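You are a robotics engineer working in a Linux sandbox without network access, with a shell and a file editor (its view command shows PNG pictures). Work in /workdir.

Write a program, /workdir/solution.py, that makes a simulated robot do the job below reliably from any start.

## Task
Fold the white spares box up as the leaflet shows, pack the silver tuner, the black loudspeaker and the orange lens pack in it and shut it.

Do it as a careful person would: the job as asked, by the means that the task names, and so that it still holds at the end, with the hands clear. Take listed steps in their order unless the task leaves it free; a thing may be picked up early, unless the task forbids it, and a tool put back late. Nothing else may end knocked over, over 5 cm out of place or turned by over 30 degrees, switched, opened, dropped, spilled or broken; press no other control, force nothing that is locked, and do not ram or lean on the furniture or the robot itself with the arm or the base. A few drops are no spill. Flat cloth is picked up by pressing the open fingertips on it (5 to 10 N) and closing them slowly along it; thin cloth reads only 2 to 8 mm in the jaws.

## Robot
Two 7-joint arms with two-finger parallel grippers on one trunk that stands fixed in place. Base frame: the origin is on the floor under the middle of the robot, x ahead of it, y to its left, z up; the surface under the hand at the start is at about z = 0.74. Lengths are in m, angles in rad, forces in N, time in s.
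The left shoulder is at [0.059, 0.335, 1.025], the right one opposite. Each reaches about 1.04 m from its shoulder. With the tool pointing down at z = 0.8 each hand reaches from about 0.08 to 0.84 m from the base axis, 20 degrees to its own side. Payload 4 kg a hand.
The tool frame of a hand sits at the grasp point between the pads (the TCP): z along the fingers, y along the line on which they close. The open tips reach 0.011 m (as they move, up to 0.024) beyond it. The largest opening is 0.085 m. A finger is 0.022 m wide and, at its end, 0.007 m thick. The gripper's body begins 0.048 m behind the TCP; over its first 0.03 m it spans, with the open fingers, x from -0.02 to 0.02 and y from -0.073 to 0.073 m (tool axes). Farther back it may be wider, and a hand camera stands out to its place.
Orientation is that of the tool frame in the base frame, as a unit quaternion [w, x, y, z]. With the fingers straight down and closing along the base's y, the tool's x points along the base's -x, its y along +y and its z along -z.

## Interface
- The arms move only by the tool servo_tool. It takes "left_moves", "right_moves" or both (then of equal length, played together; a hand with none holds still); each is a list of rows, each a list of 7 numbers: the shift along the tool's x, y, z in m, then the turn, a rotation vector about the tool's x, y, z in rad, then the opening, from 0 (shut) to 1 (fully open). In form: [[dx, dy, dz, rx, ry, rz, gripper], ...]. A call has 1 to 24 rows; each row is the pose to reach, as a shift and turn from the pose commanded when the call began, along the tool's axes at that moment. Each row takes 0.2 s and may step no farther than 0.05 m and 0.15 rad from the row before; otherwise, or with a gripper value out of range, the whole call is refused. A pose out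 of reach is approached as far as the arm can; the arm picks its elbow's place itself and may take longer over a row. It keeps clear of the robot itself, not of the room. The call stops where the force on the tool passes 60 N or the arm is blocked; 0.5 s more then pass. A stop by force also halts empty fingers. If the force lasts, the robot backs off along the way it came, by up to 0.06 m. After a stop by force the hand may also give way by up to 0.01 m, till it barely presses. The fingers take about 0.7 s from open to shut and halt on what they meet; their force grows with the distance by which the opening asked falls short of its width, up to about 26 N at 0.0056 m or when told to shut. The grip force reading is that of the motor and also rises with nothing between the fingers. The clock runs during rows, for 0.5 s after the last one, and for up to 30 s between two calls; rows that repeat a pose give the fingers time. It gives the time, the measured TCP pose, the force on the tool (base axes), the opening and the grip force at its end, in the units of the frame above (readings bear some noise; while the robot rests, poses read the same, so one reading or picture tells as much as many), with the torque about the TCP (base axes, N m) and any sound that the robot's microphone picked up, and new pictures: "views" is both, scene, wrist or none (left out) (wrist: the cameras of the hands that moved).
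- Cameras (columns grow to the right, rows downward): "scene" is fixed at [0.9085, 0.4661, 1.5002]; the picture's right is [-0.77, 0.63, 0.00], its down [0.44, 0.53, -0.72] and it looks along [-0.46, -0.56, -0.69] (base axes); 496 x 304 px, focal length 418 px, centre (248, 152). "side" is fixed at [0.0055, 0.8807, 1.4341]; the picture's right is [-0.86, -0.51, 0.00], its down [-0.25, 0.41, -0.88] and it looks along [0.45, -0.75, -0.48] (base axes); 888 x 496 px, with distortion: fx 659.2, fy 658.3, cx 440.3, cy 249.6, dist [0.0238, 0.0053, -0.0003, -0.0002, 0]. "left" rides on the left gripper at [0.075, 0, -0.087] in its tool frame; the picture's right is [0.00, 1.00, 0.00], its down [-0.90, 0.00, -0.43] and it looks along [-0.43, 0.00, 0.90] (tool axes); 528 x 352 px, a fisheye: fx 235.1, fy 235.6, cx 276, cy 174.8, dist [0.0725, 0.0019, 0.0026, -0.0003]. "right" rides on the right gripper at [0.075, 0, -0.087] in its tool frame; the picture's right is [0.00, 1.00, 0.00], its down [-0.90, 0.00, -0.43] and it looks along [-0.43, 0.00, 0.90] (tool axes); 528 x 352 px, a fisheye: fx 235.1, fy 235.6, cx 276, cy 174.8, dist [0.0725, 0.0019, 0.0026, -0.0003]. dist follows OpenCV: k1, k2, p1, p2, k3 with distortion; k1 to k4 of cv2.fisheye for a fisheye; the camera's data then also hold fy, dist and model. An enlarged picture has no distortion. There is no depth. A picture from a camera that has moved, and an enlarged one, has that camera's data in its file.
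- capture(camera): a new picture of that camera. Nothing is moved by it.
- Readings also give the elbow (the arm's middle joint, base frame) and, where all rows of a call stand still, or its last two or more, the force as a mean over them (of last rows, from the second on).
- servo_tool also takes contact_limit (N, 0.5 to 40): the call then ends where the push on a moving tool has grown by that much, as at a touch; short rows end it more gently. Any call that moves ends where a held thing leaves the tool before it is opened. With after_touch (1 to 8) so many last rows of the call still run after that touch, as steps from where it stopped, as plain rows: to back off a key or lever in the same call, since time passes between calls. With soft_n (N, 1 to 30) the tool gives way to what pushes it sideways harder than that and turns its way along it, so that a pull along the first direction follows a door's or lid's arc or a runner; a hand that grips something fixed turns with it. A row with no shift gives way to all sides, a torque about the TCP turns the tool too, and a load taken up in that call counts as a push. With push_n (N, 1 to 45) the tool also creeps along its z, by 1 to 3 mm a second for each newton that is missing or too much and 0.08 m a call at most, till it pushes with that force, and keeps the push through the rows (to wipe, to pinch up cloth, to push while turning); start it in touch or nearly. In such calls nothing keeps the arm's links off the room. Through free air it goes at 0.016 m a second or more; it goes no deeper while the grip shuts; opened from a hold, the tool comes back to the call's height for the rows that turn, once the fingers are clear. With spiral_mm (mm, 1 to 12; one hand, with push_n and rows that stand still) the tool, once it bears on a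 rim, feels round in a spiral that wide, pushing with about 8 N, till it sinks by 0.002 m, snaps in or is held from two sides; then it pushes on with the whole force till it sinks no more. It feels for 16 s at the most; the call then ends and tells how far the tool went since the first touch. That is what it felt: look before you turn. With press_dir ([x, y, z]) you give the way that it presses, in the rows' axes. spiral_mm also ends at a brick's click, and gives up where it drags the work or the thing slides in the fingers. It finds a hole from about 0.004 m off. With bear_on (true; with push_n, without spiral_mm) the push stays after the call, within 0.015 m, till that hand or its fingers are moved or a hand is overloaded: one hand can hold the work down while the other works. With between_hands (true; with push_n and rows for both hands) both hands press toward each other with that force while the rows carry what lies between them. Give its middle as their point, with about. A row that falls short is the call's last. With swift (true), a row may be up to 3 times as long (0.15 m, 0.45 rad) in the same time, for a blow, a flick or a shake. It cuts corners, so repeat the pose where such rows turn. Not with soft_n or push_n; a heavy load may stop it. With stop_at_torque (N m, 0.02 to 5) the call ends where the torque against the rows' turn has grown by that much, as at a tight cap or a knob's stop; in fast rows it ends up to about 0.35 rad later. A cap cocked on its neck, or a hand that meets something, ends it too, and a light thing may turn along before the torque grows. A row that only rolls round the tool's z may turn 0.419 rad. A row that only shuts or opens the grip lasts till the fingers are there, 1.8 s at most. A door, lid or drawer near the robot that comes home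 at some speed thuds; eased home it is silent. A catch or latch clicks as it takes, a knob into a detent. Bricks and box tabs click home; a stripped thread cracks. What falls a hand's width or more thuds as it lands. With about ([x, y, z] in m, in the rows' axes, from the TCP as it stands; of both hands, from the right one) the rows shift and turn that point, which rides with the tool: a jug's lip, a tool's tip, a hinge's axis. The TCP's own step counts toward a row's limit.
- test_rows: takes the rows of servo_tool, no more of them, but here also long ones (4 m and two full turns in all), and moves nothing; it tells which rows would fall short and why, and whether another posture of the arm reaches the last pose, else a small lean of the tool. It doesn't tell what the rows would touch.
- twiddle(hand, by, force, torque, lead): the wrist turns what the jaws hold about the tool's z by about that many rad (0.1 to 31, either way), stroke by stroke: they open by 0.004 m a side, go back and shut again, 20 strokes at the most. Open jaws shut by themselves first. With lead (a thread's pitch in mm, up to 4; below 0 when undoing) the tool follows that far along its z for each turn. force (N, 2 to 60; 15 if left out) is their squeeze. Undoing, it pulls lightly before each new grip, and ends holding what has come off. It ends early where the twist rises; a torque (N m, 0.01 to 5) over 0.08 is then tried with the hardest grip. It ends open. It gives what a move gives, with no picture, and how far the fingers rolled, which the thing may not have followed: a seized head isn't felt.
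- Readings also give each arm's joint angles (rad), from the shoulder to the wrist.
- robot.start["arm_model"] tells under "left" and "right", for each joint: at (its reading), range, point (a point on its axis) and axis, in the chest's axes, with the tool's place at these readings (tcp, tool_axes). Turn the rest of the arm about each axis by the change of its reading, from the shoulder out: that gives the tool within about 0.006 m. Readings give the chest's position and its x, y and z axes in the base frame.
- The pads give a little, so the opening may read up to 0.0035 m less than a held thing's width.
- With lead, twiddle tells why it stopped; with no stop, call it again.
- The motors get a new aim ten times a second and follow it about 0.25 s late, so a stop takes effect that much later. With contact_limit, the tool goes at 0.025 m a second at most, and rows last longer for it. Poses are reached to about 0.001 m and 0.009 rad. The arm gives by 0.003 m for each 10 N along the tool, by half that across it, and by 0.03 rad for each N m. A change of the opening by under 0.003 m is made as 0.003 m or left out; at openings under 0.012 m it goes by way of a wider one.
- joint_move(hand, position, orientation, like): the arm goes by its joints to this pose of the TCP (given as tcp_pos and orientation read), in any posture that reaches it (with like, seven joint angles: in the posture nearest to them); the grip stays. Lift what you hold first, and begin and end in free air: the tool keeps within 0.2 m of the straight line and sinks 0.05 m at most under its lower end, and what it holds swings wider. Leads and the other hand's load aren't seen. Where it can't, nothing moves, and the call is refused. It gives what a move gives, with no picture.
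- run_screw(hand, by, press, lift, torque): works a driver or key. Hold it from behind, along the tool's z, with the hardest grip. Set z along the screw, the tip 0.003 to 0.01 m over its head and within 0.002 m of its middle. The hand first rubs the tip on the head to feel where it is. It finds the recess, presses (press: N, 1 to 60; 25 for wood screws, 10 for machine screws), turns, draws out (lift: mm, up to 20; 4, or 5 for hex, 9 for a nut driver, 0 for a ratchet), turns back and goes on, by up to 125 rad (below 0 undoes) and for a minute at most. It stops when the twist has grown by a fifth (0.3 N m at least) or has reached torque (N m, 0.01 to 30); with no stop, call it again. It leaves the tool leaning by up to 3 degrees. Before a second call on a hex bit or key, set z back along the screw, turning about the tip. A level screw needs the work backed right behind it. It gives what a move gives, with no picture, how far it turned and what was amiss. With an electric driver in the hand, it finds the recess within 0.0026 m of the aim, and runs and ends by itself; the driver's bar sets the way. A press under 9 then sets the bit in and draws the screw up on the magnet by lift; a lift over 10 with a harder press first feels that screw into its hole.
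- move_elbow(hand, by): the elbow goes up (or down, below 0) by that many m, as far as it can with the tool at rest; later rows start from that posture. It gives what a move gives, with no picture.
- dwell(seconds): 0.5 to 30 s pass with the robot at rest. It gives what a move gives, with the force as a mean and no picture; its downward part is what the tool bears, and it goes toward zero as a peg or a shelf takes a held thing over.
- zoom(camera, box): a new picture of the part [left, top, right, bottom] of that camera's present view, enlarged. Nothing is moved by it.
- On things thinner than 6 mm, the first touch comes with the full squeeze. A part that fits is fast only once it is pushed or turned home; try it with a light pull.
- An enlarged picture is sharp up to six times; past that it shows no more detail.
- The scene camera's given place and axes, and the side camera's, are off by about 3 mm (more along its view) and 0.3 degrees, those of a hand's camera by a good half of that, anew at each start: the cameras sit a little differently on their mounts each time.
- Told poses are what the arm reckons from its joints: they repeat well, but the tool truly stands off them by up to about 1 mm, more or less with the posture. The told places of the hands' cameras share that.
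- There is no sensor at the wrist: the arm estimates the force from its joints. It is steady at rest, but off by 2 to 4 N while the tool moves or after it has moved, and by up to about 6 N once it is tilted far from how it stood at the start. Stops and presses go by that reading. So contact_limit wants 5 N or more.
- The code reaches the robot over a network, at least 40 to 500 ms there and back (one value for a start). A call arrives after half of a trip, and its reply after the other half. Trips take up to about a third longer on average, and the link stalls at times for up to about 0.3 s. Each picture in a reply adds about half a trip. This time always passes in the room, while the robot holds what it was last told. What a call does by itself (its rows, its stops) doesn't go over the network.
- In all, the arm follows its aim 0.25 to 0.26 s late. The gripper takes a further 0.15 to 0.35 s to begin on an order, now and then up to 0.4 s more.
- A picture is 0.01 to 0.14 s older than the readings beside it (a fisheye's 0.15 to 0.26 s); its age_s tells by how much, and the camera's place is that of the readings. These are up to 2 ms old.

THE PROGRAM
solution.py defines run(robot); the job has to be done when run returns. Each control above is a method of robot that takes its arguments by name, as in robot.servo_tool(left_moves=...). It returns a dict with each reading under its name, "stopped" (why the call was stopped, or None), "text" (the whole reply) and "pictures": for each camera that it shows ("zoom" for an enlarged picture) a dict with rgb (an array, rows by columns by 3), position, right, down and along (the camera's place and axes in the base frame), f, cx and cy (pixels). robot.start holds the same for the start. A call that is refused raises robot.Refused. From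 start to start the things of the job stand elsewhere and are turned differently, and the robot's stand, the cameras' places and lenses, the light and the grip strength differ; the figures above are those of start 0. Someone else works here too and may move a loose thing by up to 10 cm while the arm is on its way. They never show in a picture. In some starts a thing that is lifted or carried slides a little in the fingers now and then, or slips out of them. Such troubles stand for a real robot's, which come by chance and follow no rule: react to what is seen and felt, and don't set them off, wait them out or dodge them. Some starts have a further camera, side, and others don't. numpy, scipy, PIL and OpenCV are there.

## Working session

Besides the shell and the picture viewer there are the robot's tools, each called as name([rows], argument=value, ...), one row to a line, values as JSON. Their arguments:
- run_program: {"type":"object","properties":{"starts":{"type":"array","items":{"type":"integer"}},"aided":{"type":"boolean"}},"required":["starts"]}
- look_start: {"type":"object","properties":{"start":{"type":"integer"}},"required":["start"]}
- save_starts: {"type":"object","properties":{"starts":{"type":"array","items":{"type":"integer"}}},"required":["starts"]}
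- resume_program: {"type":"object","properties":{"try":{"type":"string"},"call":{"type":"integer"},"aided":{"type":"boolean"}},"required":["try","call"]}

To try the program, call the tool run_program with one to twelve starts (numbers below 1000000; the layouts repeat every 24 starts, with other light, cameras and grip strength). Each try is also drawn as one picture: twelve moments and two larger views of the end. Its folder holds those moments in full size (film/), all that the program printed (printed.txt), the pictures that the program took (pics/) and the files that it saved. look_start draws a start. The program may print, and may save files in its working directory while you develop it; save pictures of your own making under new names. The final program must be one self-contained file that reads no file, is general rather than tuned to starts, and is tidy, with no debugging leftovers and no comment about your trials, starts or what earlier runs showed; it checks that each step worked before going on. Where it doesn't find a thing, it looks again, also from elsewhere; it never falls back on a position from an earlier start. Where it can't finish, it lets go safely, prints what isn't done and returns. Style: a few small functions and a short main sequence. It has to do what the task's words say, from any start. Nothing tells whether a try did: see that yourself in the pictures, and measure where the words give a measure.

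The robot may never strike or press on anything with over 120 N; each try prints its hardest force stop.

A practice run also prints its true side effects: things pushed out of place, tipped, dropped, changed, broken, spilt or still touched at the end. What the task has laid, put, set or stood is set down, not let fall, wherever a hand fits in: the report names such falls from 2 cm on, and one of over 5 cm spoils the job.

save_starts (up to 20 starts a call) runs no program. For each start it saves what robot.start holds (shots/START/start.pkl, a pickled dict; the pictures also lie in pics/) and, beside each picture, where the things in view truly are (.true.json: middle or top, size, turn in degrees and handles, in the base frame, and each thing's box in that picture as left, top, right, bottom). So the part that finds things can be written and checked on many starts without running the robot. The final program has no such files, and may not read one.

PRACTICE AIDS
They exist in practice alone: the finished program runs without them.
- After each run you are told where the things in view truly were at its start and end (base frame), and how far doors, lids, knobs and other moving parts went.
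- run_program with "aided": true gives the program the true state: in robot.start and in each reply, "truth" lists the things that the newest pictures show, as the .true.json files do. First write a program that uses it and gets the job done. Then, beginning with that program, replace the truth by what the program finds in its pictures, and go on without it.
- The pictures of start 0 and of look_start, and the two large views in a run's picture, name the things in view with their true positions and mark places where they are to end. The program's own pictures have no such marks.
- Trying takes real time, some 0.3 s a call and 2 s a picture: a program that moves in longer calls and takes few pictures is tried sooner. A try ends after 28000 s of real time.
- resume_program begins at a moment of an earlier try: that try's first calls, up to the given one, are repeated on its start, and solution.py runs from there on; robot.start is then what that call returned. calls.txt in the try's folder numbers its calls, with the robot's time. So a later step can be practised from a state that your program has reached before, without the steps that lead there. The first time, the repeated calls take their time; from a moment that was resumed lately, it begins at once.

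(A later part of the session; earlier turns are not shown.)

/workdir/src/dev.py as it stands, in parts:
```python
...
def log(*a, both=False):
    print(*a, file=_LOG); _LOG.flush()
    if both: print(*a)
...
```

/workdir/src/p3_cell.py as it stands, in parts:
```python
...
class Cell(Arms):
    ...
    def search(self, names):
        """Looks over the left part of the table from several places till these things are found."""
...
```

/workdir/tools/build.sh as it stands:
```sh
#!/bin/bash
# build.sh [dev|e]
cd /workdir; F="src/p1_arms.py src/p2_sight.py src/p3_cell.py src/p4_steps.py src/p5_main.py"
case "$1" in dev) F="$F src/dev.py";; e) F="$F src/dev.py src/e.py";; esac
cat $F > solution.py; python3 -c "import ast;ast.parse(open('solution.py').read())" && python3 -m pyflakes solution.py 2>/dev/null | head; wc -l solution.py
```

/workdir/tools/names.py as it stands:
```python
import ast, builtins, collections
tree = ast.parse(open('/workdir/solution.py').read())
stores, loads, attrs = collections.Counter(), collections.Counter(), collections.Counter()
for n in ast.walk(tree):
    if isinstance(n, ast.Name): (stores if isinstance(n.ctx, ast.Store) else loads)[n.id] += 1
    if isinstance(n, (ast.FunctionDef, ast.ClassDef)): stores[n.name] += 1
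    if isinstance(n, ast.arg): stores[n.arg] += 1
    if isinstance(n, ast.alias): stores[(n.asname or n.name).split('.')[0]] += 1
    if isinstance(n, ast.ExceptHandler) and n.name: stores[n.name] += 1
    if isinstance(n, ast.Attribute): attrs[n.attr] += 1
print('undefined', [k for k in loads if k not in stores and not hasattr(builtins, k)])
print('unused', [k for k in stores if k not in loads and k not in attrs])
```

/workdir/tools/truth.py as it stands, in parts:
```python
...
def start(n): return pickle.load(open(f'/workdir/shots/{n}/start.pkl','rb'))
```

resume_program(try="135_start93", call=287)

```text
start 93: the program crashed; ended at 638 s after 3 calls; force stops 0; side effects: none; picture: runs/141_start93/film.png
truly, at the start (base frame, m): white spares box middle [0.553, -0.108, 0.741], turned -166.0 degrees; silver tuner middle [0.447, 0.189, 0.748], turned 74.0 degrees; white spares box inside top [0.553, -0.11, 0.743], turned -166.0 degrees; black loudspeaker middle [0.66, 0.108, 0.749], turned 68.0 degrees; orange lens pack middle [0.591, 0.275, 0.75], turned -152.0 degrees; white spares box right back ear middle [0.471, -0.238, 0.741], turned to 0.0 degrees (shut 90.0, open 0.0); white spares box back wall middle [0.579, -0.211, 0.741], turned to -0.0 degrees (shut 90.0, open 0.0); white spares box right side middle [0.445, -0.136, 0.741], turned to 0.0 degrees (shut 90.0, open 0.0); white spares box right lid wing middle [0.507, -0.337, 0.741], turned to 0.0 degrees (shut 90.0, open 0.0); white spares box lid middle [0.604, -0.309, 0.741], turned to 0.0 degrees (shut 90.0, open 0.0); white spares box left back ear middle [0.686, -0.184, 0.741], turned to 0.0 degrees (shut 90.0, open 0.0); white spares box right front ear middle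 [0.419, -0.032, 0.741], turned to -0.0 degrees (shut 90.0, open 0.0); white spares box left side middle [0.661, -0.081, 0.741], turned to 0.0 degrees (shut 90.0, open 0.0); white spares box front wall middle [0.527, -0.005, 0.741], turned to -0.0 degrees (shut 90.0, open 0.0); white spares box left lid wing middle [0.702, -0.288, 0.741], turned to 0.0 degrees (shut 90.0, open 0.0); black panel frame middle [0.466, 0.465, 0.744], turned -90.0 degrees
truly, at the end (base frame, m): white spares box middle [0.507, 0.036, 0.741], turned 180.0 degrees; silver tuner middle [0.514, -0.002, 0.751], turned 0.0 degrees; white spares box inside top [0.507, 0.034, 0.743], turned 180.0 degrees; black loudspeaker middle [0.538, 0.056, 0.752], turned -1.0 degrees; orange lens pack middle [0.471, 0.056, 0.753], turned 180.0 degrees; white spares box wall top middle [0.508, 0.115, 0.79], turned to 92.6 degrees (shut 90.0, open 0.0); white spares box front wall middle [0.508, 0.118, 0.766], turned to 89.4 degrees (shut 90.0, open 0.0); white spares box inner wall middle [0.508, 0.111, 0.766], turned to 86.6 degrees (shut 90.0, open 0.0); white spares box right side middle [0.421, 0.036, 0.766], turned to 90.3 degrees (shut 90.0, open 0.0); white spares box left side middle [0.594, 0.036, 0.766], turned to 90.5 degrees (shut 90.0, open 0.0); white spares box right lid wing middle [0.428, -0.157, 0.809], turned to 99.2 degrees (shut 90.0, open 0.0); white spares box right back ear middle [0.448, -0.043, 0.766], turned to 88.0 degrees (shut 90.0, open 0.0); white spares box lid middle [0.507, -0.161, 0.791], turned to -0.9 degrees (shut 90.0, open 0.0); white spares box back wall middle [0.507, -0.068, 0.751], turned to 23.8 degrees (shut 90.0, open 0.0); white spares box lid flap middle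 [0.507, -0.236, 0.84], turned to 52.9 degrees (shut 90.0, open 0.0); white spares box left lid wing middle [0.586, -0.157, 0.809], turned to 99.7 degrees (shut 90.0, open 0.0)
truly, parts that move: white spares box right back ear turns from 90 (shut) to 0 (open) degrees: 0 at the start, 0 to 88 on the way, 88 at the end; white spares box back wall turns from 90 (shut) to 0 (open) degrees: -0 at the start, -0 to 23.8 on the way, 23.8 at the end; white spares box right side turns from 90 (shut) to 0 (open) degrees: 0 at the start, 0 to 90.3 on the way, 90.3 at the end; white spares box right lid wing turns from 90 (shut) to 0 (open) degrees: 0 at the start, 0 to 99.2 on the way, 99.2 at the end; white spares box lid turns from 90 (shut) to 0 (open) degrees: 0 at the start, -0.9 to 0 on the way, -0.9 at the end; white spares box left back ear turns from 90 (shut) to 0 (open) degrees: 0 at the start, 0 to 0 on the way, 0 at the end; white spares box right front ear turns from 90 (shut) to 0 (open) degrees: -0 at the start, -0 to -0 on the way, -0 at the end; white spares box left side turns from 90 (shut) to 0 (open) degrees: 0 at the start, 0 to 90.5 on the way, 90.5 at the end
Traceback (most recent call last):
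  File "solution.py", line 1393, in run
    cell = Cell(robot); from_truth(cell, 350)
                        ~~~~~~~~~~^^^^^^^^^^^
  File "solution.py", line 1370, in from_truth
    cell.box.update(x=tp.x, y=tp.y, yaw=tp.yaw, **{n: spy.T[n]["now"] for n in PANELS if n in spy.T and "now" in spy.T[n]})
                      ^^^^
AttributeError: 'NoneType' object has no attribute 'x'
```

resume_program(try="135_start93", call=287, aided=true)

```text
start 93: the program ran to its end; ended at 646 s after 7 calls; force stops 0; side effects: none; picture: runs/142_start93/film.png
truly, at the start (base frame, m): white spares box middle [0.553, -0.108, 0.741], turned -166.0 degrees; silver tuner middle [0.447, 0.189, 0.748], turned 74.0 degrees; white spares box inside top [0.553, -0.11, 0.743], turned -166.0 degrees; black loudspeaker middle [0.66, 0.108, 0.749], turned 68.0 degrees; orange lens pack middle [0.591, 0.275, 0.75], turned -152.0 degrees; white spares box right back ear middle [0.471, -0.238, 0.741], turned to 0.0 degrees (shut 90.0, open 0.0); white spares box back wall middle [0.579, -0.211, 0.741], turned to -0.0 degrees (shut 90.0, open 0.0); white spares box right side middle [0.445, -0.136, 0.741], turned to 0.0 degrees (shut 90.0, open 0.0); white spares box right lid wing middle [0.507, -0.337, 0.741], turned to 0.0 degrees (shut 90.0, open 0.0); white spares box lid middle [0.604, -0.309, 0.741], turned to 0.0 degrees (shut 90.0, open 0.0); white spares box left back ear middle [0.686, -0.184, 0.741], turned to 0.0 degrees (shut 90.0, open 0.0); white spares box right front ear middle [0.419, -0.032, 0.741], turned to -0.0 degrees (shut 90.0, open 0.0); white spares box left side middle [0.661, -0.081, 0.741], turned to 0.0 degrees (shut 90.0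, open 0.0); white spares box front wall middle [0.527, -0.005, 0.741], turned to -0.0 degrees (shut 90.0, open 0.0); white spares box left lid wing middle [0.702, -0.288, 0.741], turned to 0.0 degrees (shut 90.0, open 0.0); black panel frame middle [0.466, 0.465, 0.744], turned -90.0 degrees
truly, at the end (base frame, m): white spares box middle [0.507, 0.036, 0.741], turned 180.0 degrees; silver tuner middle [0.514, -0.002, 0.751], turned 0.0 degrees; white spares box inside top [0.507, 0.034, 0.743], turned 180.0 degrees; black loudspeaker middle [0.538, 0.056, 0.752], turned -1.0 degrees; orange lens pack middle [0.471, 0.056, 0.753], turned 180.0 degrees; white spares box wall top middle [0.508, 0.115, 0.79], turned to 92.6 degrees (shut 90.0, open 0.0); white spares box lid flap middle [0.507, -0.236, 0.84], turned to 52.9 degrees (shut 90.0, open 0.0); white spares box front wall middle [0.508, 0.118, 0.766], turned to 89.4 degrees (shut 90.0, open 0.0); white spares box inner wall middle [0.508, 0.111, 0.766], turned to 86.6 degrees (shut 90.0, open 0.0); white spares box left front ear middle [0.565, 0.114, 0.766], turned to 89.6 degrees (shut 90.0, open 0.0); white spares box lid middle [0.507, -0.161, 0.791], turned to -0.9 degrees (shut 90.0, open 0.0); white spares box right lid wing middle [0.428, -0.157, 0.809], turned to 99.2 degrees (shut 90.0, open 0.0); white spares box right side middle [0.421, 0.036, 0.766], turned to 90.3 degrees (shut 90.0, open 0.0); white spares box left side middle [0.594, 0.036, 0.766], turned to 90.5 degrees (shut 90.0, open 0.0); white spares box left lid wing middle [0.586, -0.157, 0.809], turned to 99.7 degrees (shut 90.0, open 0.0); white spares box right back ear middle [0.448, -0.043, 0.766], turned to 88.0 degrees (shut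 90.0, open 0.0)
truly, parts that move: white spares box right back ear turns from 90 (shut) to 0 (open) degrees: 0 at the start, 0 to 88 on the way, 88 at the end; white spares box back wall turns from 90 (shut) to 0 (open) degrees: -0 at the start, -0 to 23.8 on the way, 23.8 at the end; white spares box right side turns from 90 (shut) to 0 (open) degrees: 0 at the start, 0 to 90.3 on the way, 90.3 at the end; white spares box right lid wing turns from 90 (shut) to 0 (open) degrees: 0 at the start, 0 to 99.2 on the way, 99.2 at the end; white spares box lid turns from 90 (shut) to 0 (open) degrees: 0 at the start, -0.9 to 0 on the way, -0.9 at the end; white spares box left back ear turns from 90 (shut) to 0 (open) degrees: 0 at the start, 0 to 88 on the way, 88 at the end; white spares box right front ear turns from 90 (shut) to 0 (open) degrees: -0 at the start, -0 to -0 on the way, -0 at the end; white spares box left side turns from 90 (shut) to 0 (open) degrees: 0 at the start, 0 to 90.5 on the way, 90.5 at the end
start 641.4 tip [ 506. -298.   44.] elbow [ 303. -519.  572.] [-0.64, 0.83, -0.62, 1.78, 0.01, 0.72, 0.16]
up0.3 643.5 tip [ 506. -299.   45.] elbow [ 316. -449.  597.] [-0.42, 0.74, -0.26, 1.79, -0.38, 0.76, 0.5]
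up0.3 644.7 tip [ 506. -299.   45.] elbow [ 316. -450.  597.] [-0.42, 0.74, -0.26, 1.79, -0.37, 0.76, 0.5]
up0.3 645.9 tip [ 506. -299.   45.] elbow [ 316. -449.  597.] [-0.42, 0.74, -0.26, 1.79, -0.37, 0.76, 0.5]
```

```bash
cd /workdir; sh tools/build.sh dev
```

```text
1388 solution.py
```

run_program(starts=[117,106,121,126], aided=true)

```text
start 117: the program ran to its end; ended at 551 s after 293 calls; force stops 0; side effects: none; picture: runs/143_start117/film.png
truly, at the start (base frame, m): white spares box middle [0.553, -0.109, 0.741], turned -166.0 degrees; silver tuner middle [0.447, 0.189, 0.748], turned 74.0 degrees; white spares box inside top [0.553, -0.11, 0.743], turned -166.0 degrees; black loudspeaker middle [0.66, 0.108, 0.749], turned 67.0 degrees; orange lens pack middle [0.591, 0.275, 0.75], turned -152.0 degrees; white spares box back wall middle [0.579, -0.212, 0.741], turned to -0.0 degrees (shut 90.0, open 0.0); white spares box right side middle [0.445, -0.136, 0.741], turned to 0.0 degrees (shut 90.0, open 0.0); white spares box right back ear middle [0.471, -0.238, 0.741], turned to 0.0 degrees (shut 90.0, open 0.0); white spares box inner wall middle [0.513, 0.048, 0.741], turned to 0.0 degrees (shut 90.0, open 0.0); white spares box front wall middle [0.527, -0.005, 0.741], turned to -0.0 degrees (shut 90.0, open 0.0); white spares box left side middle [0.661, -0.081, 0.741], turned to 0.0 degrees (shut 90.0, open 0.0); white spares box lid middle [0.604, -0.309, 0.741], turned to 0.0 degrees (shut 90.0, open 0.0); white spares box right front ear middle [0.419, -0.032, 0.741], turned to -0.0 degrees (shut 90.0, open 0.0); white spares box left back ear middle [0.686, -0.184, 0.741], turned to 0.0 degrees (shut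 90.0, open 0.0); white spares box wall top middle [0.52, 0.022, 0.741], turned to -0.0 degrees (shut 90.0, open 0.0); white spares box right lid wing middle [0.507, -0.337, 0.741], turned to 0.0 degrees (shut 90.0, open 0.0)
truly, at the end (base frame, m): white spares box middle [0.503, 0.044, 0.741], turned 180.0 degrees; silver tuner middle [0.509, 0.005, 0.751], turned -1.0 degrees; white spares box inside top [0.503, 0.043, 0.743], turned 180.0 degrees; black loudspeaker middle [0.532, 0.065, 0.752], turned 0.0 degrees; orange lens pack middle [0.464, 0.065, 0.753], turned 180.0 degrees; white spares box right back ear middle [0.443, -0.034, 0.766], turned to 89.6 degrees (shut 90.0, open 0.0); white spares box back wall middle [0.502, -0.038, 0.766], turned to 87.7 degrees (shut 90.0, open 0.0); white spares box wall top middle [0.503, 0.123, 0.79], turned to 90.7 degrees (shut 90.0, open 0.0); black panel frame middle [0.466, 0.465, 0.744], turned -90.0 degrees; white spares box front wall middle [0.503, 0.126, 0.766], turned to 89.4 degrees (shut 90.0, open 0.0); white spares box left back ear middle [0.562, -0.034, 0.766], turned to 89.6 degrees (shut 90.0, open 0.0); white spares box inner wall middle [0.503, 0.119, 0.766], turned to 88.5 degrees (shut 90.0, open 0.0); white spares box lid middle [0.503, 0.038, 0.788], turned to 93.9 degrees (shut 90.0, open 0.0); white spares box left front ear middle [0.56, 0.123, 0.766], turned to 89.6 degrees (shut 90.0, open 0.0); small diffuser middle [0.646, 0.455, 0.761], turned -90.0 degrees; white spares box lid flap middle [0.503, 0.115, 0.766], turned to 85.8 degrees (shut 90.0, open 0.0)
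truly, parts that move: white spares box back wall turns from 90 (shut) to 0 (open) degrees: -0 at the start, -2.1 to 90.5 on the way, 87.7 at the end; white spares box right side turns from 90 (shut) to 0 (open) degrees: 0 at the start, 0 to 160.8 on the way, 89.4 at the end; white spares box right back ear turns from 90 (shut) to 0 (open) degrees: 0 at the start, -77.9 to 168.4 on the way, 89.6 at the end; white spares box inner wall turns from 90 (shut) to 0 (open) degrees: 0 at the start, 0 to 109.6 on the way, 88.5 at the end; white spares box front wall turns from 90 (shut) to 0 (open) degrees: -0 at the start, -0.1 to 90.6 on the way, 89.4 at the end; white spares box left side turns from 90 (shut) to 0 (open) degrees: 0 at the start, 0 to 161.2 on the way, 89.4 at the end; white spares box lid turns from 90 (shut) to 0 (open) degrees: 0 at the start, -1 to 93.9 on the way, 93.9 at the end; white spares box right front ear turns from 90 (shut) to 0 (open) degrees: -0 at the start, -77.9 to 166 on the way, 89.6 at the end
The box is folded, packed and shut.

start 106: the program ran to its end; ended at 569 s after 295 calls; force stops 0; side effects: none; picture: runs/143_start106/film.png
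truly, at the start (base frame, m): white spares box middle [0.627, -0.091, 0.741], turned -170.0 degrees; silver tuner middle [0.494, 0.158, 0.748], turned 156.0 degrees; white spares box inside top [0.627, -0.093, 0.743], turned -170.0 degrees; black loudspeaker middle [0.457, 0.229, 0.749], turned -164.0 degrees; orange lens pack middle [0.726, 0.119, 0.75], turned 176.0 degrees; white spares box right back ear middle [0.536, -0.215, 0.741], turned to 0.0 degrees (shut 90.0, open 0.0); white spares box right side middle [0.517, -0.111, 0.741], turned to 0.0 degrees (shut 90.0, open 0.0); black panel frame middle [0.516, 0.465, 0.744], turned -90.0 degrees; white spares box back wall middle [0.645, -0.196, 0.741], turned to -0.0 degrees (shut 90.0, open 0.0); white spares box right lid wing middle [0.564, -0.316, 0.741], turned to 0.0 degrees (shut 90.0, open 0.0); white spares box right front ear middle [0.499, -0.005, 0.741], turned to -0.0 degrees (shut 90.0, open 0.0); white spares box lid middle [0.663, -0.296, 0.741], turned to 0.0 degrees (shut 90.0, open 0.0); small diffuser middle [0.696, 0.455, 0.761], turned -90.0 degrees; white spares box front wall middle [0.609, 0.013, 0.741], turned to -0.0 degrees (shut 90.0, open 0.0); white spares box left back ear middle [0.754, -0.176, 0.741], turned to 0.0 degrees (shut 90.0, open 0.0); white spares box wall top middle [0.604, 0.041, 0.741], turned to -0.0 degrees (shut 90.0, open 0.0)
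truly, at the end (base frame, m): white spares box middle [0.552, 0.046, 0.741], turned 180.0 degrees; silver tuner middle [0.552, 0.004, 0.751], turned 179.0 degrees; white spares box inside top [0.552, 0.044, 0.743], turned 180.0 degrees; black loudspeaker middle [0.586, 0.063, 0.752], turned 180.0 degrees; orange lens pack middle [0.516, 0.064, 0.753], turned 179.0 degrees; white spares box right back ear middle [0.492, -0.032, 0.766], turned to 89.5 degrees (shut 90.0, open 0.0); black panel frame middle [0.516, 0.465, 0.744], turned -90.0 degrees; white spares box wall top middle [0.552, 0.125, 0.791], turned to 90.4 degrees (shut 90.0, open 0.0); white spares box back wall middle [0.551, -0.037, 0.766], turned to 87.6 degrees (shut 90.0, open 0.0); white spares box front wall middle [0.552, 0.128, 0.766], turned to 89.4 degrees (shut 90.0, open 0.0); white spares box inner wall middle [0.552, 0.121, 0.766], turned to 88.8 degrees (shut 90.0, open 0.0); small diffuser middle [0.696, 0.455, 0.761], turned -90.0 degrees; white spares box lid flap middle [0.552, 0.116, 0.766], turned to 85.8 degrees (shut 90.0, open 0.0); white spares box left front ear middle [0.61, 0.124, 0.766], turned to 89.6 degrees (shut 90.0, open 0.0); white spares box right front ear middle [0.495, 0.125, 0.766], turned to 89.6 degrees (shut 90.0, open 0.0); white spares box right lid wing middle [0.472, 0.042, 0.77], turned to 97.6 degrees (shut 90.0, open 0.0)
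truly, parts that move: white spares box right back ear turns from 90 (shut) to 0 (open) degrees: 0 at the start, -77 to 166.9 on the way, 89.5 at the end; white spares box right side turns from 90 (shut) to 0 (open) degrees: 0 at the start, 0 to 160.6 on the way, 89.5 at the end; white spares box back wall turns from 90 (shut) to 0 (open) degrees: -0 at the start, -2 to 90.5 on the way, 87.6 at the end; white spares box right lid wing turns from 90 (shut) to 0 (open) degrees: 0 at the start, 0 to 167.4 on the way, 97.6 at the end; white spares box right front ear turns from 90 (shut) to 0 (open) degrees: -0 at the start, -77 to 168.9 on the way, 89.6 at the end; white spares box lid turns from 90 (shut) to 0 (open) degrees: 0 at the start, -1.2 to 93.9 on the way, 93.9 at the end; white spares box front wall turns from 90 (shut) to 0 (open) degrees: -0 at the start, -0.1 to 90.6 on the way, 89.4 at the end; white spares box left back ear turns from 90 (shut) to 0 (open) degrees: 0 at the start, -78.7 to 168 on the way, 89.5 at the end
The box is folded, packed and shut.

start 121: the program ran to its end; ended at 560 s after 294 calls; force stops 0; side effects: none; picture: runs/143_start121/film.png
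truly, at the start (base frame, m): white spares box middle [0.618, -0.093, 0.741], turned 133.0 degrees; silver tuner middle [0.617, 0.163, 0.748], turned 37.0 degrees; white spares box inside top [0.617, -0.094, 0.743], turned 133.0 degrees; black loudspeaker middle [0.713, 0.167, 0.749], turned 62.0 degrees; orange lens pack middle [0.5, 0.091, 0.75], turned -46.0 degrees; white spares box back wall middle [0.54, -0.165, 0.741], turned to -0.0 degrees (shut 90.0, open 0.0); white spares box lid middle [0.466, -0.234, 0.741], turned to 0.0 degrees (shut 90.0, open 0.0); white spares box right back ear middle [0.465, -0.083, 0.741], turned to 0.0 degrees (shut 90.0, open 0.0); white spares box right lid wing middle [0.395, -0.162, 0.741], turned to 0.0 degrees (shut 90.0, open 0.0); white spares box left back ear middle [0.616, -0.246, 0.741], turned to 0.0 degrees (shut 90.0, open 0.0); white spares box left lid wing middle [0.533, -0.31, 0.741], turned to 0.0 degrees (shut 90.0, open 0.0); white spares box right side middle [0.543, -0.011, 0.741], turned to 0.0 degrees (shut 90.0, open 0.0); white spares box lid flap middle [0.396, -0.299, 0.741], turned to 0.0 degrees (shut 90.0, open 0.0); white spares box left side middle [0.694, -0.175, 0.741], turned to -0.0 degrees (shut 90.0, open 0.0); white spares box right front ear middle [0.622, 0.062, 0.741], turned to -0.0 degrees (shut 90.0, open 0.0); white spares box front wall middle [0.696, -0.021, 0.741], turned to -0.0 degrees (shut 90.0, open 0.0)
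truly, at the end (base frame, m): white spares box middle [0.551, -0.014, 0.741], turned -180.0 degrees; silver tuner middle [0.561, -0.055, 0.751], turned 0.0 degrees; white spares box inside top [0.551, -0.016, 0.743], turned -180.0 degrees; black loudspeaker middle [0.585, 0.006, 0.752], turned 0.0 degrees; orange lens pack middle [0.516, 0.004, 0.753], turned 0.0 degrees; white spares box right back ear middle [0.492, -0.092, 0.766], turned to 89.4 degrees (shut 90.0, open 0.0); white spares box wall top middle [0.551, 0.065, 0.79], turned to 91.7 degrees (shut 90.0, open 0.0); black panel frame middle [0.516, 0.415, 0.744], turned -90.0 degrees; white spares box back wall middle [0.551, -0.097, 0.766], turned to 87.6 degrees (shut 90.0, open 0.0); white spares box front wall middle [0.551, 0.068, 0.766], turned to 89.4 degrees (shut 90.0, open 0.0); white spares box inner wall middle [0.551, 0.061, 0.766], turned to 87.5 degrees (shut 90.0, open 0.0); white spares box left front ear middle [0.609, 0.064, 0.766], turned to 89.6 degrees (shut 90.0, open 0.0); white spares box lid flap middle [0.551, 0.056, 0.766], turned to 85.5 degrees (shut 90.0, open 0.0); white spares box right front ear middle [0.494, 0.064, 0.766], turned to 89.6 degrees (shut 90.0, open 0.0); small diffuser middle [0.696, 0.405, 0.761], turned -90.0 degrees; white spares box right lid wing middle [0.472, -0.018, 0.769], turned to 98.1 degrees (shut 90.0, open 0.0)
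truly, parts that move: white spares box back wall turns from 90 (shut) to 0 (open) degrees: -0 at the start, -2.1 to 90.5 on the way, 87.6 at the end; white spares box lid turns from 90 (shut) to 0 (open) degrees: 0 at the start, -0.9 to 94.2 on the way, 94.2 at the end; white spares box right back ear turns from 90 (shut) to 0 (open) degrees: 0 at the start, -77.3 to 165.5 on the way, 89.4 at the end; white spares box right lid wing turns from 90 (shut) to 0 (open) degrees: 0 at the start, 0 to 168.6 on the way, 98.1 at the end; white spares box left back ear turns from 90 (shut) to 0 (open) degrees: 0 at the start, -78.9 to 171.2 on the way, 89.4 at the end; white spares box left lid wing turns from 90 (shut) to 0 (open) degrees: 0 at the start, 0 to 169.2 on the way, 99.2 at the end; white spares box right side turns from 90 (shut) to 0 (open) degrees: 0 at the start, 0 to 160.7 on the way, 89.5 at the end; white spares box lid flap turns from 90 (shut) to 0 (open) degrees: 0 at the start, 0 to 108.9 on the way, 85.5 at the end
The box is folded, packed and shut.

start 126: the program ran to its end; ended at 677 s after 291 calls; force stops 0; side effects: none; picture: runs/143_start126/film.png
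truly, at the start (base frame, m): white spares box middle [0.527, -0.063, 0.741], turned 168.0 degrees; silver tuner middle [0.386, 0.232, 0.748], turned -5.0 degrees; white spares box inside top [0.526, -0.065, 0.743], turned 168.0 degrees; black loudspeaker middle [0.353, 0.073, 0.749], turned -36.0 degrees; orange lens pack middle [0.582, 0.191, 0.75], turned -94.0 degrees; white spares box back wall middle [0.505, -0.167, 0.741], turned to -0.0 degrees (shut 90.0, open 0.0); white spares box left back ear middle [0.614, -0.189, 0.741], turned to 0.0 degrees (shut 90.0, open 0.0); white spares box lid middle [0.484, -0.266, 0.741], turned to 0.0 degrees (shut 90.0, open 0.0); white spares box right back ear middle [0.396, -0.144, 0.741], turned to 0.0 degrees (shut 90.0, open 0.0); white spares box left lid wing middle [0.582, -0.29, 0.741], turned to 0.0 degrees (shut 90.0, open 0.0); white spares box left side middle [0.635, -0.086, 0.741], turned to 0.0 degrees (shut 90.0, open 0.0); white spares box right lid wing middle [0.385, -0.249, 0.741], turned to 0.0 degrees (shut 90.0, open 0.0); small diffuser middle [0.596, 0.405, 0.761], turned -90.0 degrees; white spares box right side middle [0.418, -0.04, 0.741], turned to 0.0 degrees (shut 90.0, open 0.0); black panel frame middle [0.416, 0.415, 0.744], turned -90.0 degrees; white spares box inner wall middle [0.56, 0.095, 0.741], turned to 0.0 degrees (shut 90.0, open 0.0)
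truly, at the end (base frame, m): white spares box middle [0.454, -0.008, 0.741], turned -180.0 degrees; silver tuner middle [0.465, -0.049, 0.751], turned 0.0 degrees; white spares box inside top [0.454, -0.009, 0.743], turned -180.0 degrees; black loudspeaker middle [0.489, 0.012, 0.752], turned 0.0 degrees; orange lens pack middle [0.419, 0.011, 0.753], turned 179.0 degrees; white spares box right back ear middle [0.395, -0.086, 0.765], turned to 89.5 degrees (shut 90.0, open 0.0); white spares box back wall middle [0.454, -0.09, 0.766], turned to 87.6 degrees (shut 90.0, open 0.0); white spares box wall top middle [0.454, 0.071, 0.79], turned to 93.3 degrees (shut 90.0, open 0.0); black panel frame middle [0.416, 0.415, 0.744], turned -90.0 degrees; white spares box front wall middle [0.454, 0.074, 0.766], turned to 89.4 degrees (shut 90.0, open 0.0); white spares box left back ear middle [0.512, -0.086, 0.766], turned to 89.5 degrees (shut 90.0, open 0.0); white spares box inner wall middle [0.454, 0.067, 0.766], turned to 85.8 degrees (shut 90.0, open 0.0); white spares box lid middle [0.454, -0.015, 0.788], turned to 94.5 degrees (shut 90.0, open 0.0); small diffuser middle [0.596, 0.405, 0.761], turned -90.0 degrees; white spares box left front ear middle [0.51, 0.071, 0.766], turned to 89.6 degrees (shut 90.0, open 0.0); white spares box lid flap middle [0.454, 0.063, 0.765], turned to 85.2 degrees (shut 90.0, open 0.0)
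truly, parts that move: white spares box back wall turns from 90 (shut) to 0 (open) degrees: -0 at the start, -2.3 to 90.5 on the way, 87.6 at the end; white spares box left back ear turns from 90 (shut) to 0 (open) degrees: 0 at the start, -78.9 to 169.6 on the way, 89.5 at the end; white spares box lid turns from 90 (shut) to 0 (open) degrees: 0 at the start, -1.1 to 94.5 on the way, 94.5 at the end; white spares box right back ear turns from 90 (shut) to 0 (open) degrees: 0 at the start, -78.4 to 168 on the way, 89.5 at the end; white spares box left lid wing turns from 90 (shut) to 0 (open) degrees: 0 at the start, 0 to 169.1 on the way, 99.2 at the end; white spares box left side turns from 90 (shut) to 0 (open) degrees: 0 at the start, 0 to 161.2 on the way, 91 at the end; white spares box right lid wing turns from 90 (shut) to 0 (open) degrees: 0 at the start, 0 to 168.8 on the way, 99.2 at the end; white spares box right side turns from 90 (shut) to 0 (open) degrees: 0 at the start, 0 to 161 on the way, 91.2 at the end
The box is folded, packed and shut.
```

```bash
cd /workdir && python3 - <<'EOF'
import glob,re
frame={0:365,1:415,2:315,3:315,4:415,5:315,6:415,7:315,8:365,9:415,10:465,11:365,12:415,13:415,14:415,15:265,16:315,17:365,18:465,19:365,20:465,21:465,22:415,23:265}
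for f in sorted(glob.glob('runs/143*/log.txt')):
    n=int(re.search(r'start(\d+)',f)[1]); wall=frame[n%24]-1155
    worst={}; txt=open(f).read()
    for l in txt.split('\n'):
        m=re.search(r'\] \d+s (\w+):\d+.*ELBOW(-\d+)',l)
        if m: worst[m[1]]=min(worst.get(m[1],0),int(m[2]))
    print(f[5:-8],n%24,wall,{k:v-wall for k,v in worst.items()}, 'press' , 'hardest press' in txt, sorted(set(re.findall(r'J2[lr]-?[\d.]+',txt)))[:4])
EOF
sh tools/build.sh
```

```text
143_start106 10 -690 {'raise_back': 147, 'swing_lid': 107} press False []
143_start117 21 -690 {'raise_back': 150, 'swing_lid': 140} press False []
143_start121 1 -740 {'slide_blank': 185, 'let_go': 183, 'fold': 204, 'raise_back': 155, 'shut': 197, 'swing_lid': 147} press False []
143_start126 6 -740 {'slide_blank': 219, 'let_go': 216, 'seek': 224, 'fold': 225, 'raise_back': 182, 'shut': 216, 'swing_lid': 140} press False []
1281 solution.py
```

```bash
cd /workdir; awk 'length>120' solution.py | wc -l; python3 tools/names.py; grep -n "open(\|pickle\|truth\|import " solution.py; diff solution_135.py solution.py; grep -n "swing_lid\|shut:" runs/143_start106/log.txt | cut -c1-120 | head -8; md5sum solution.py
```

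```text
0
undefined []
unused ['run', '_']
8:import contextlib
9:import re
11:import cv2
12:import numpy as np
13:from scipy.spatial.transform import Rotation
233a234,237
>     def raise_elbow(self, hand):
>         """A high elbow keeps off the wall at the table's end when the hand leans far over."""
>         self.reading = self.robot.move_elbow(hand=hand, by=0.1)
> 
543c547,548
<         middle = 70 if self.flat() else 170 if "flap" in panels or self.box["lid"] > 45 else 90
---
>         middle = 70 if self.flat() else 170 if "flap" in panels or self.box["lid"] > 15 else 90
>         height = 280 if 15 < self.box["lid"] < 75 else 200
545c550
<         return self.place.pose([20 + 3.6 * lean, middle, 200], stance(-180, lean, 0))
---
>         return self.place.pose([20 + 3.6 * lean, middle, height], stance(-180, lean, 0))
944a950
>         cell.raise_elbow("right")
1089a1096,1118
> def on_lid_back(cell, wall, angle, along, lean, gap=0):
>     """The right hand against the outside of the lid, that far along it from its crease."""
>     point = on_panel("lid", [0, 130.5 + along, -HALF_CARD - gap], {"back wall": wall, "lid": angle})
>     return behind(cell, point, turn(unit(0), wall + angle) @ UP, lean)
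> 
> 
> def swing_lid(cell):
>     """The right hand gets under the lid and swings it over the tray; where that fails, it backs out again."""
>     def way(*stations):
>         return [on_lid_back(cell, *station) for station in stations]
> 
>     try:
>         cell.move(right=[cell.place.pose([0, 290, 40], stance(-180, 45, 90))] + way((24, 0, 145, 58, 18)))
>         cell.move(step=20, right=way((35, 0, 145, 58), (45, 0, 140, 60), (55, 0, 130, 62), (60, 0, 80, 62),
>                                      (65, 0, 45, 58)))
>         cell.move(step=10, right=way((78, 0, 40, 52), (89, 0, 40, 45), (89, 15, 40, 45), (89, 30, 42, 40),
>                                      (89, 45, 45, 30), (89, 58, 48, 30), (89, 72, 50, 30)))
>         cell.seek("right", on_lid_back(cell, 90, 73, 50, 30), 15)
>     except Trouble:
>         cell.move(right=[cell.place.pose([0, 350, z], stance(-180, 15, 90)) for z in (80, 200)])
>         raise
> 
> 
1092,1095d1120
<     def lid(wall, angle, along, lean, gap=0):
<         point = on_panel("lid", [0, 130.5 + along, -HALF_CARD - gap], {"back wall": wall, "lid": angle})
<         return behind(cell, point, turn(unit(0), wall + angle) @ UP, lean)
< 
1104,1110c1129,1131
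<     cell.move(left=[front(-84, 25, 25)],
<               right=[cell.place.pose([0, 290, 40], stance(-180, 45, 90)), lid(24, 0, 145, 58, 18)])
<     cell.move(step=20, right=[lid(35, 0, 145, 58), lid(45, 0, 140, 60), lid(55, 0, 130, 62), lid(60, 0, 80, 62),
<                               lid(65, 0, 45, 58)])
<     cell.move(step=10, right=[lid(78, 0, 40, 52), lid(89, 0, 40, 45), lid(89, 15, 40, 45), lid(89, 30, 42, 40),
<                               lid(89, 45, 45, 30), lid(89, 58, 48, 30), lid(89, 72, 50, 30)])
<     cell.seek("right", lid(90, 73, 50, 30), 15)
---
>     cell.move(left=[front(-84, 25, 25)])
>     cell.raise_elbow("right")
>     swing_lid(cell)
1113,1114c1134,1135
<     cell.move(step=4, right=[lid(90, 85, 50, 30)] * 2)
<     cell.seek("right", lid(90, 83, 50, 30), 22, 4)
---
>     cell.move(step=4, right=[on_lid_back(cell, 90, 85, 50, 30)] * 2)
>     cell.seek("right", on_lid_back(cell, 90, 83, 50, 30), 22, 4)
1242c1263
<         cell.inspect({"back wall": 88, "lid": 92, "flap": 88})
---
>         cell.inspect({"back wall": 88, "lid": 92 if pressed else 70, "flap": 88 if pressed else 52})
268:[274] 531s shut:1125: L[-1,-122,65]F[0,-1,0]w0 R[97,91,200]F[-2,3,0]w0 box[0,0,1]y0t0 
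270:[276] 535s shut:1127: L[-1,-119,20]F[-1,-1,1]w0 R[0,335,46]F[1,1,-2]w0 box[0,0,1]y0t0 
271:[277] 536s shut:1129: L[-2,-94,20]F[1,-1,1]w0 R[-1,335,46]F[1,2,-1]w0 box[0,0,1]y0t0 
272:[279] 539s swing_lid:1108: L[-2,-94,20]F[1,-1,1]w0 R[-1,271,58]F[3,-1,-2]w0 ELBOW-583 box[0,0,1]y0t0 
273:[280] 542s swing_lid:1109: L[-2,-95,20]F[1,-2,1]w0 R[0,127,81]F[2,1,-2]w0 ELBOW-514 box[0,-2,1]y0t0 BW=62 L=4 
274:[281] 545s swing_lid:1111: L[-2,-96,21]F[2,-3,1]w0 R[-1,31,72]F[1,3,-1]w0 box[-1,-3,1]y0t0 NBE=90 BW=90 L=66 FBE=90 
276:[283] 548s shut:1132: L[-1,-136,54]F[1,0,0]w0 R[0,28,69]F[1,1,0]w0 box[0,-4,1]y0t0 
277:[284] 551s shut:1133: L[-1,-80,53]F[-1,-3,1]w0 R[0,30,74]F[4,5,8]w0 box[0,-4,1]y0t0 L=64 F=99 
8f4a24232311dfc9615a831e00152890  solution.py
```

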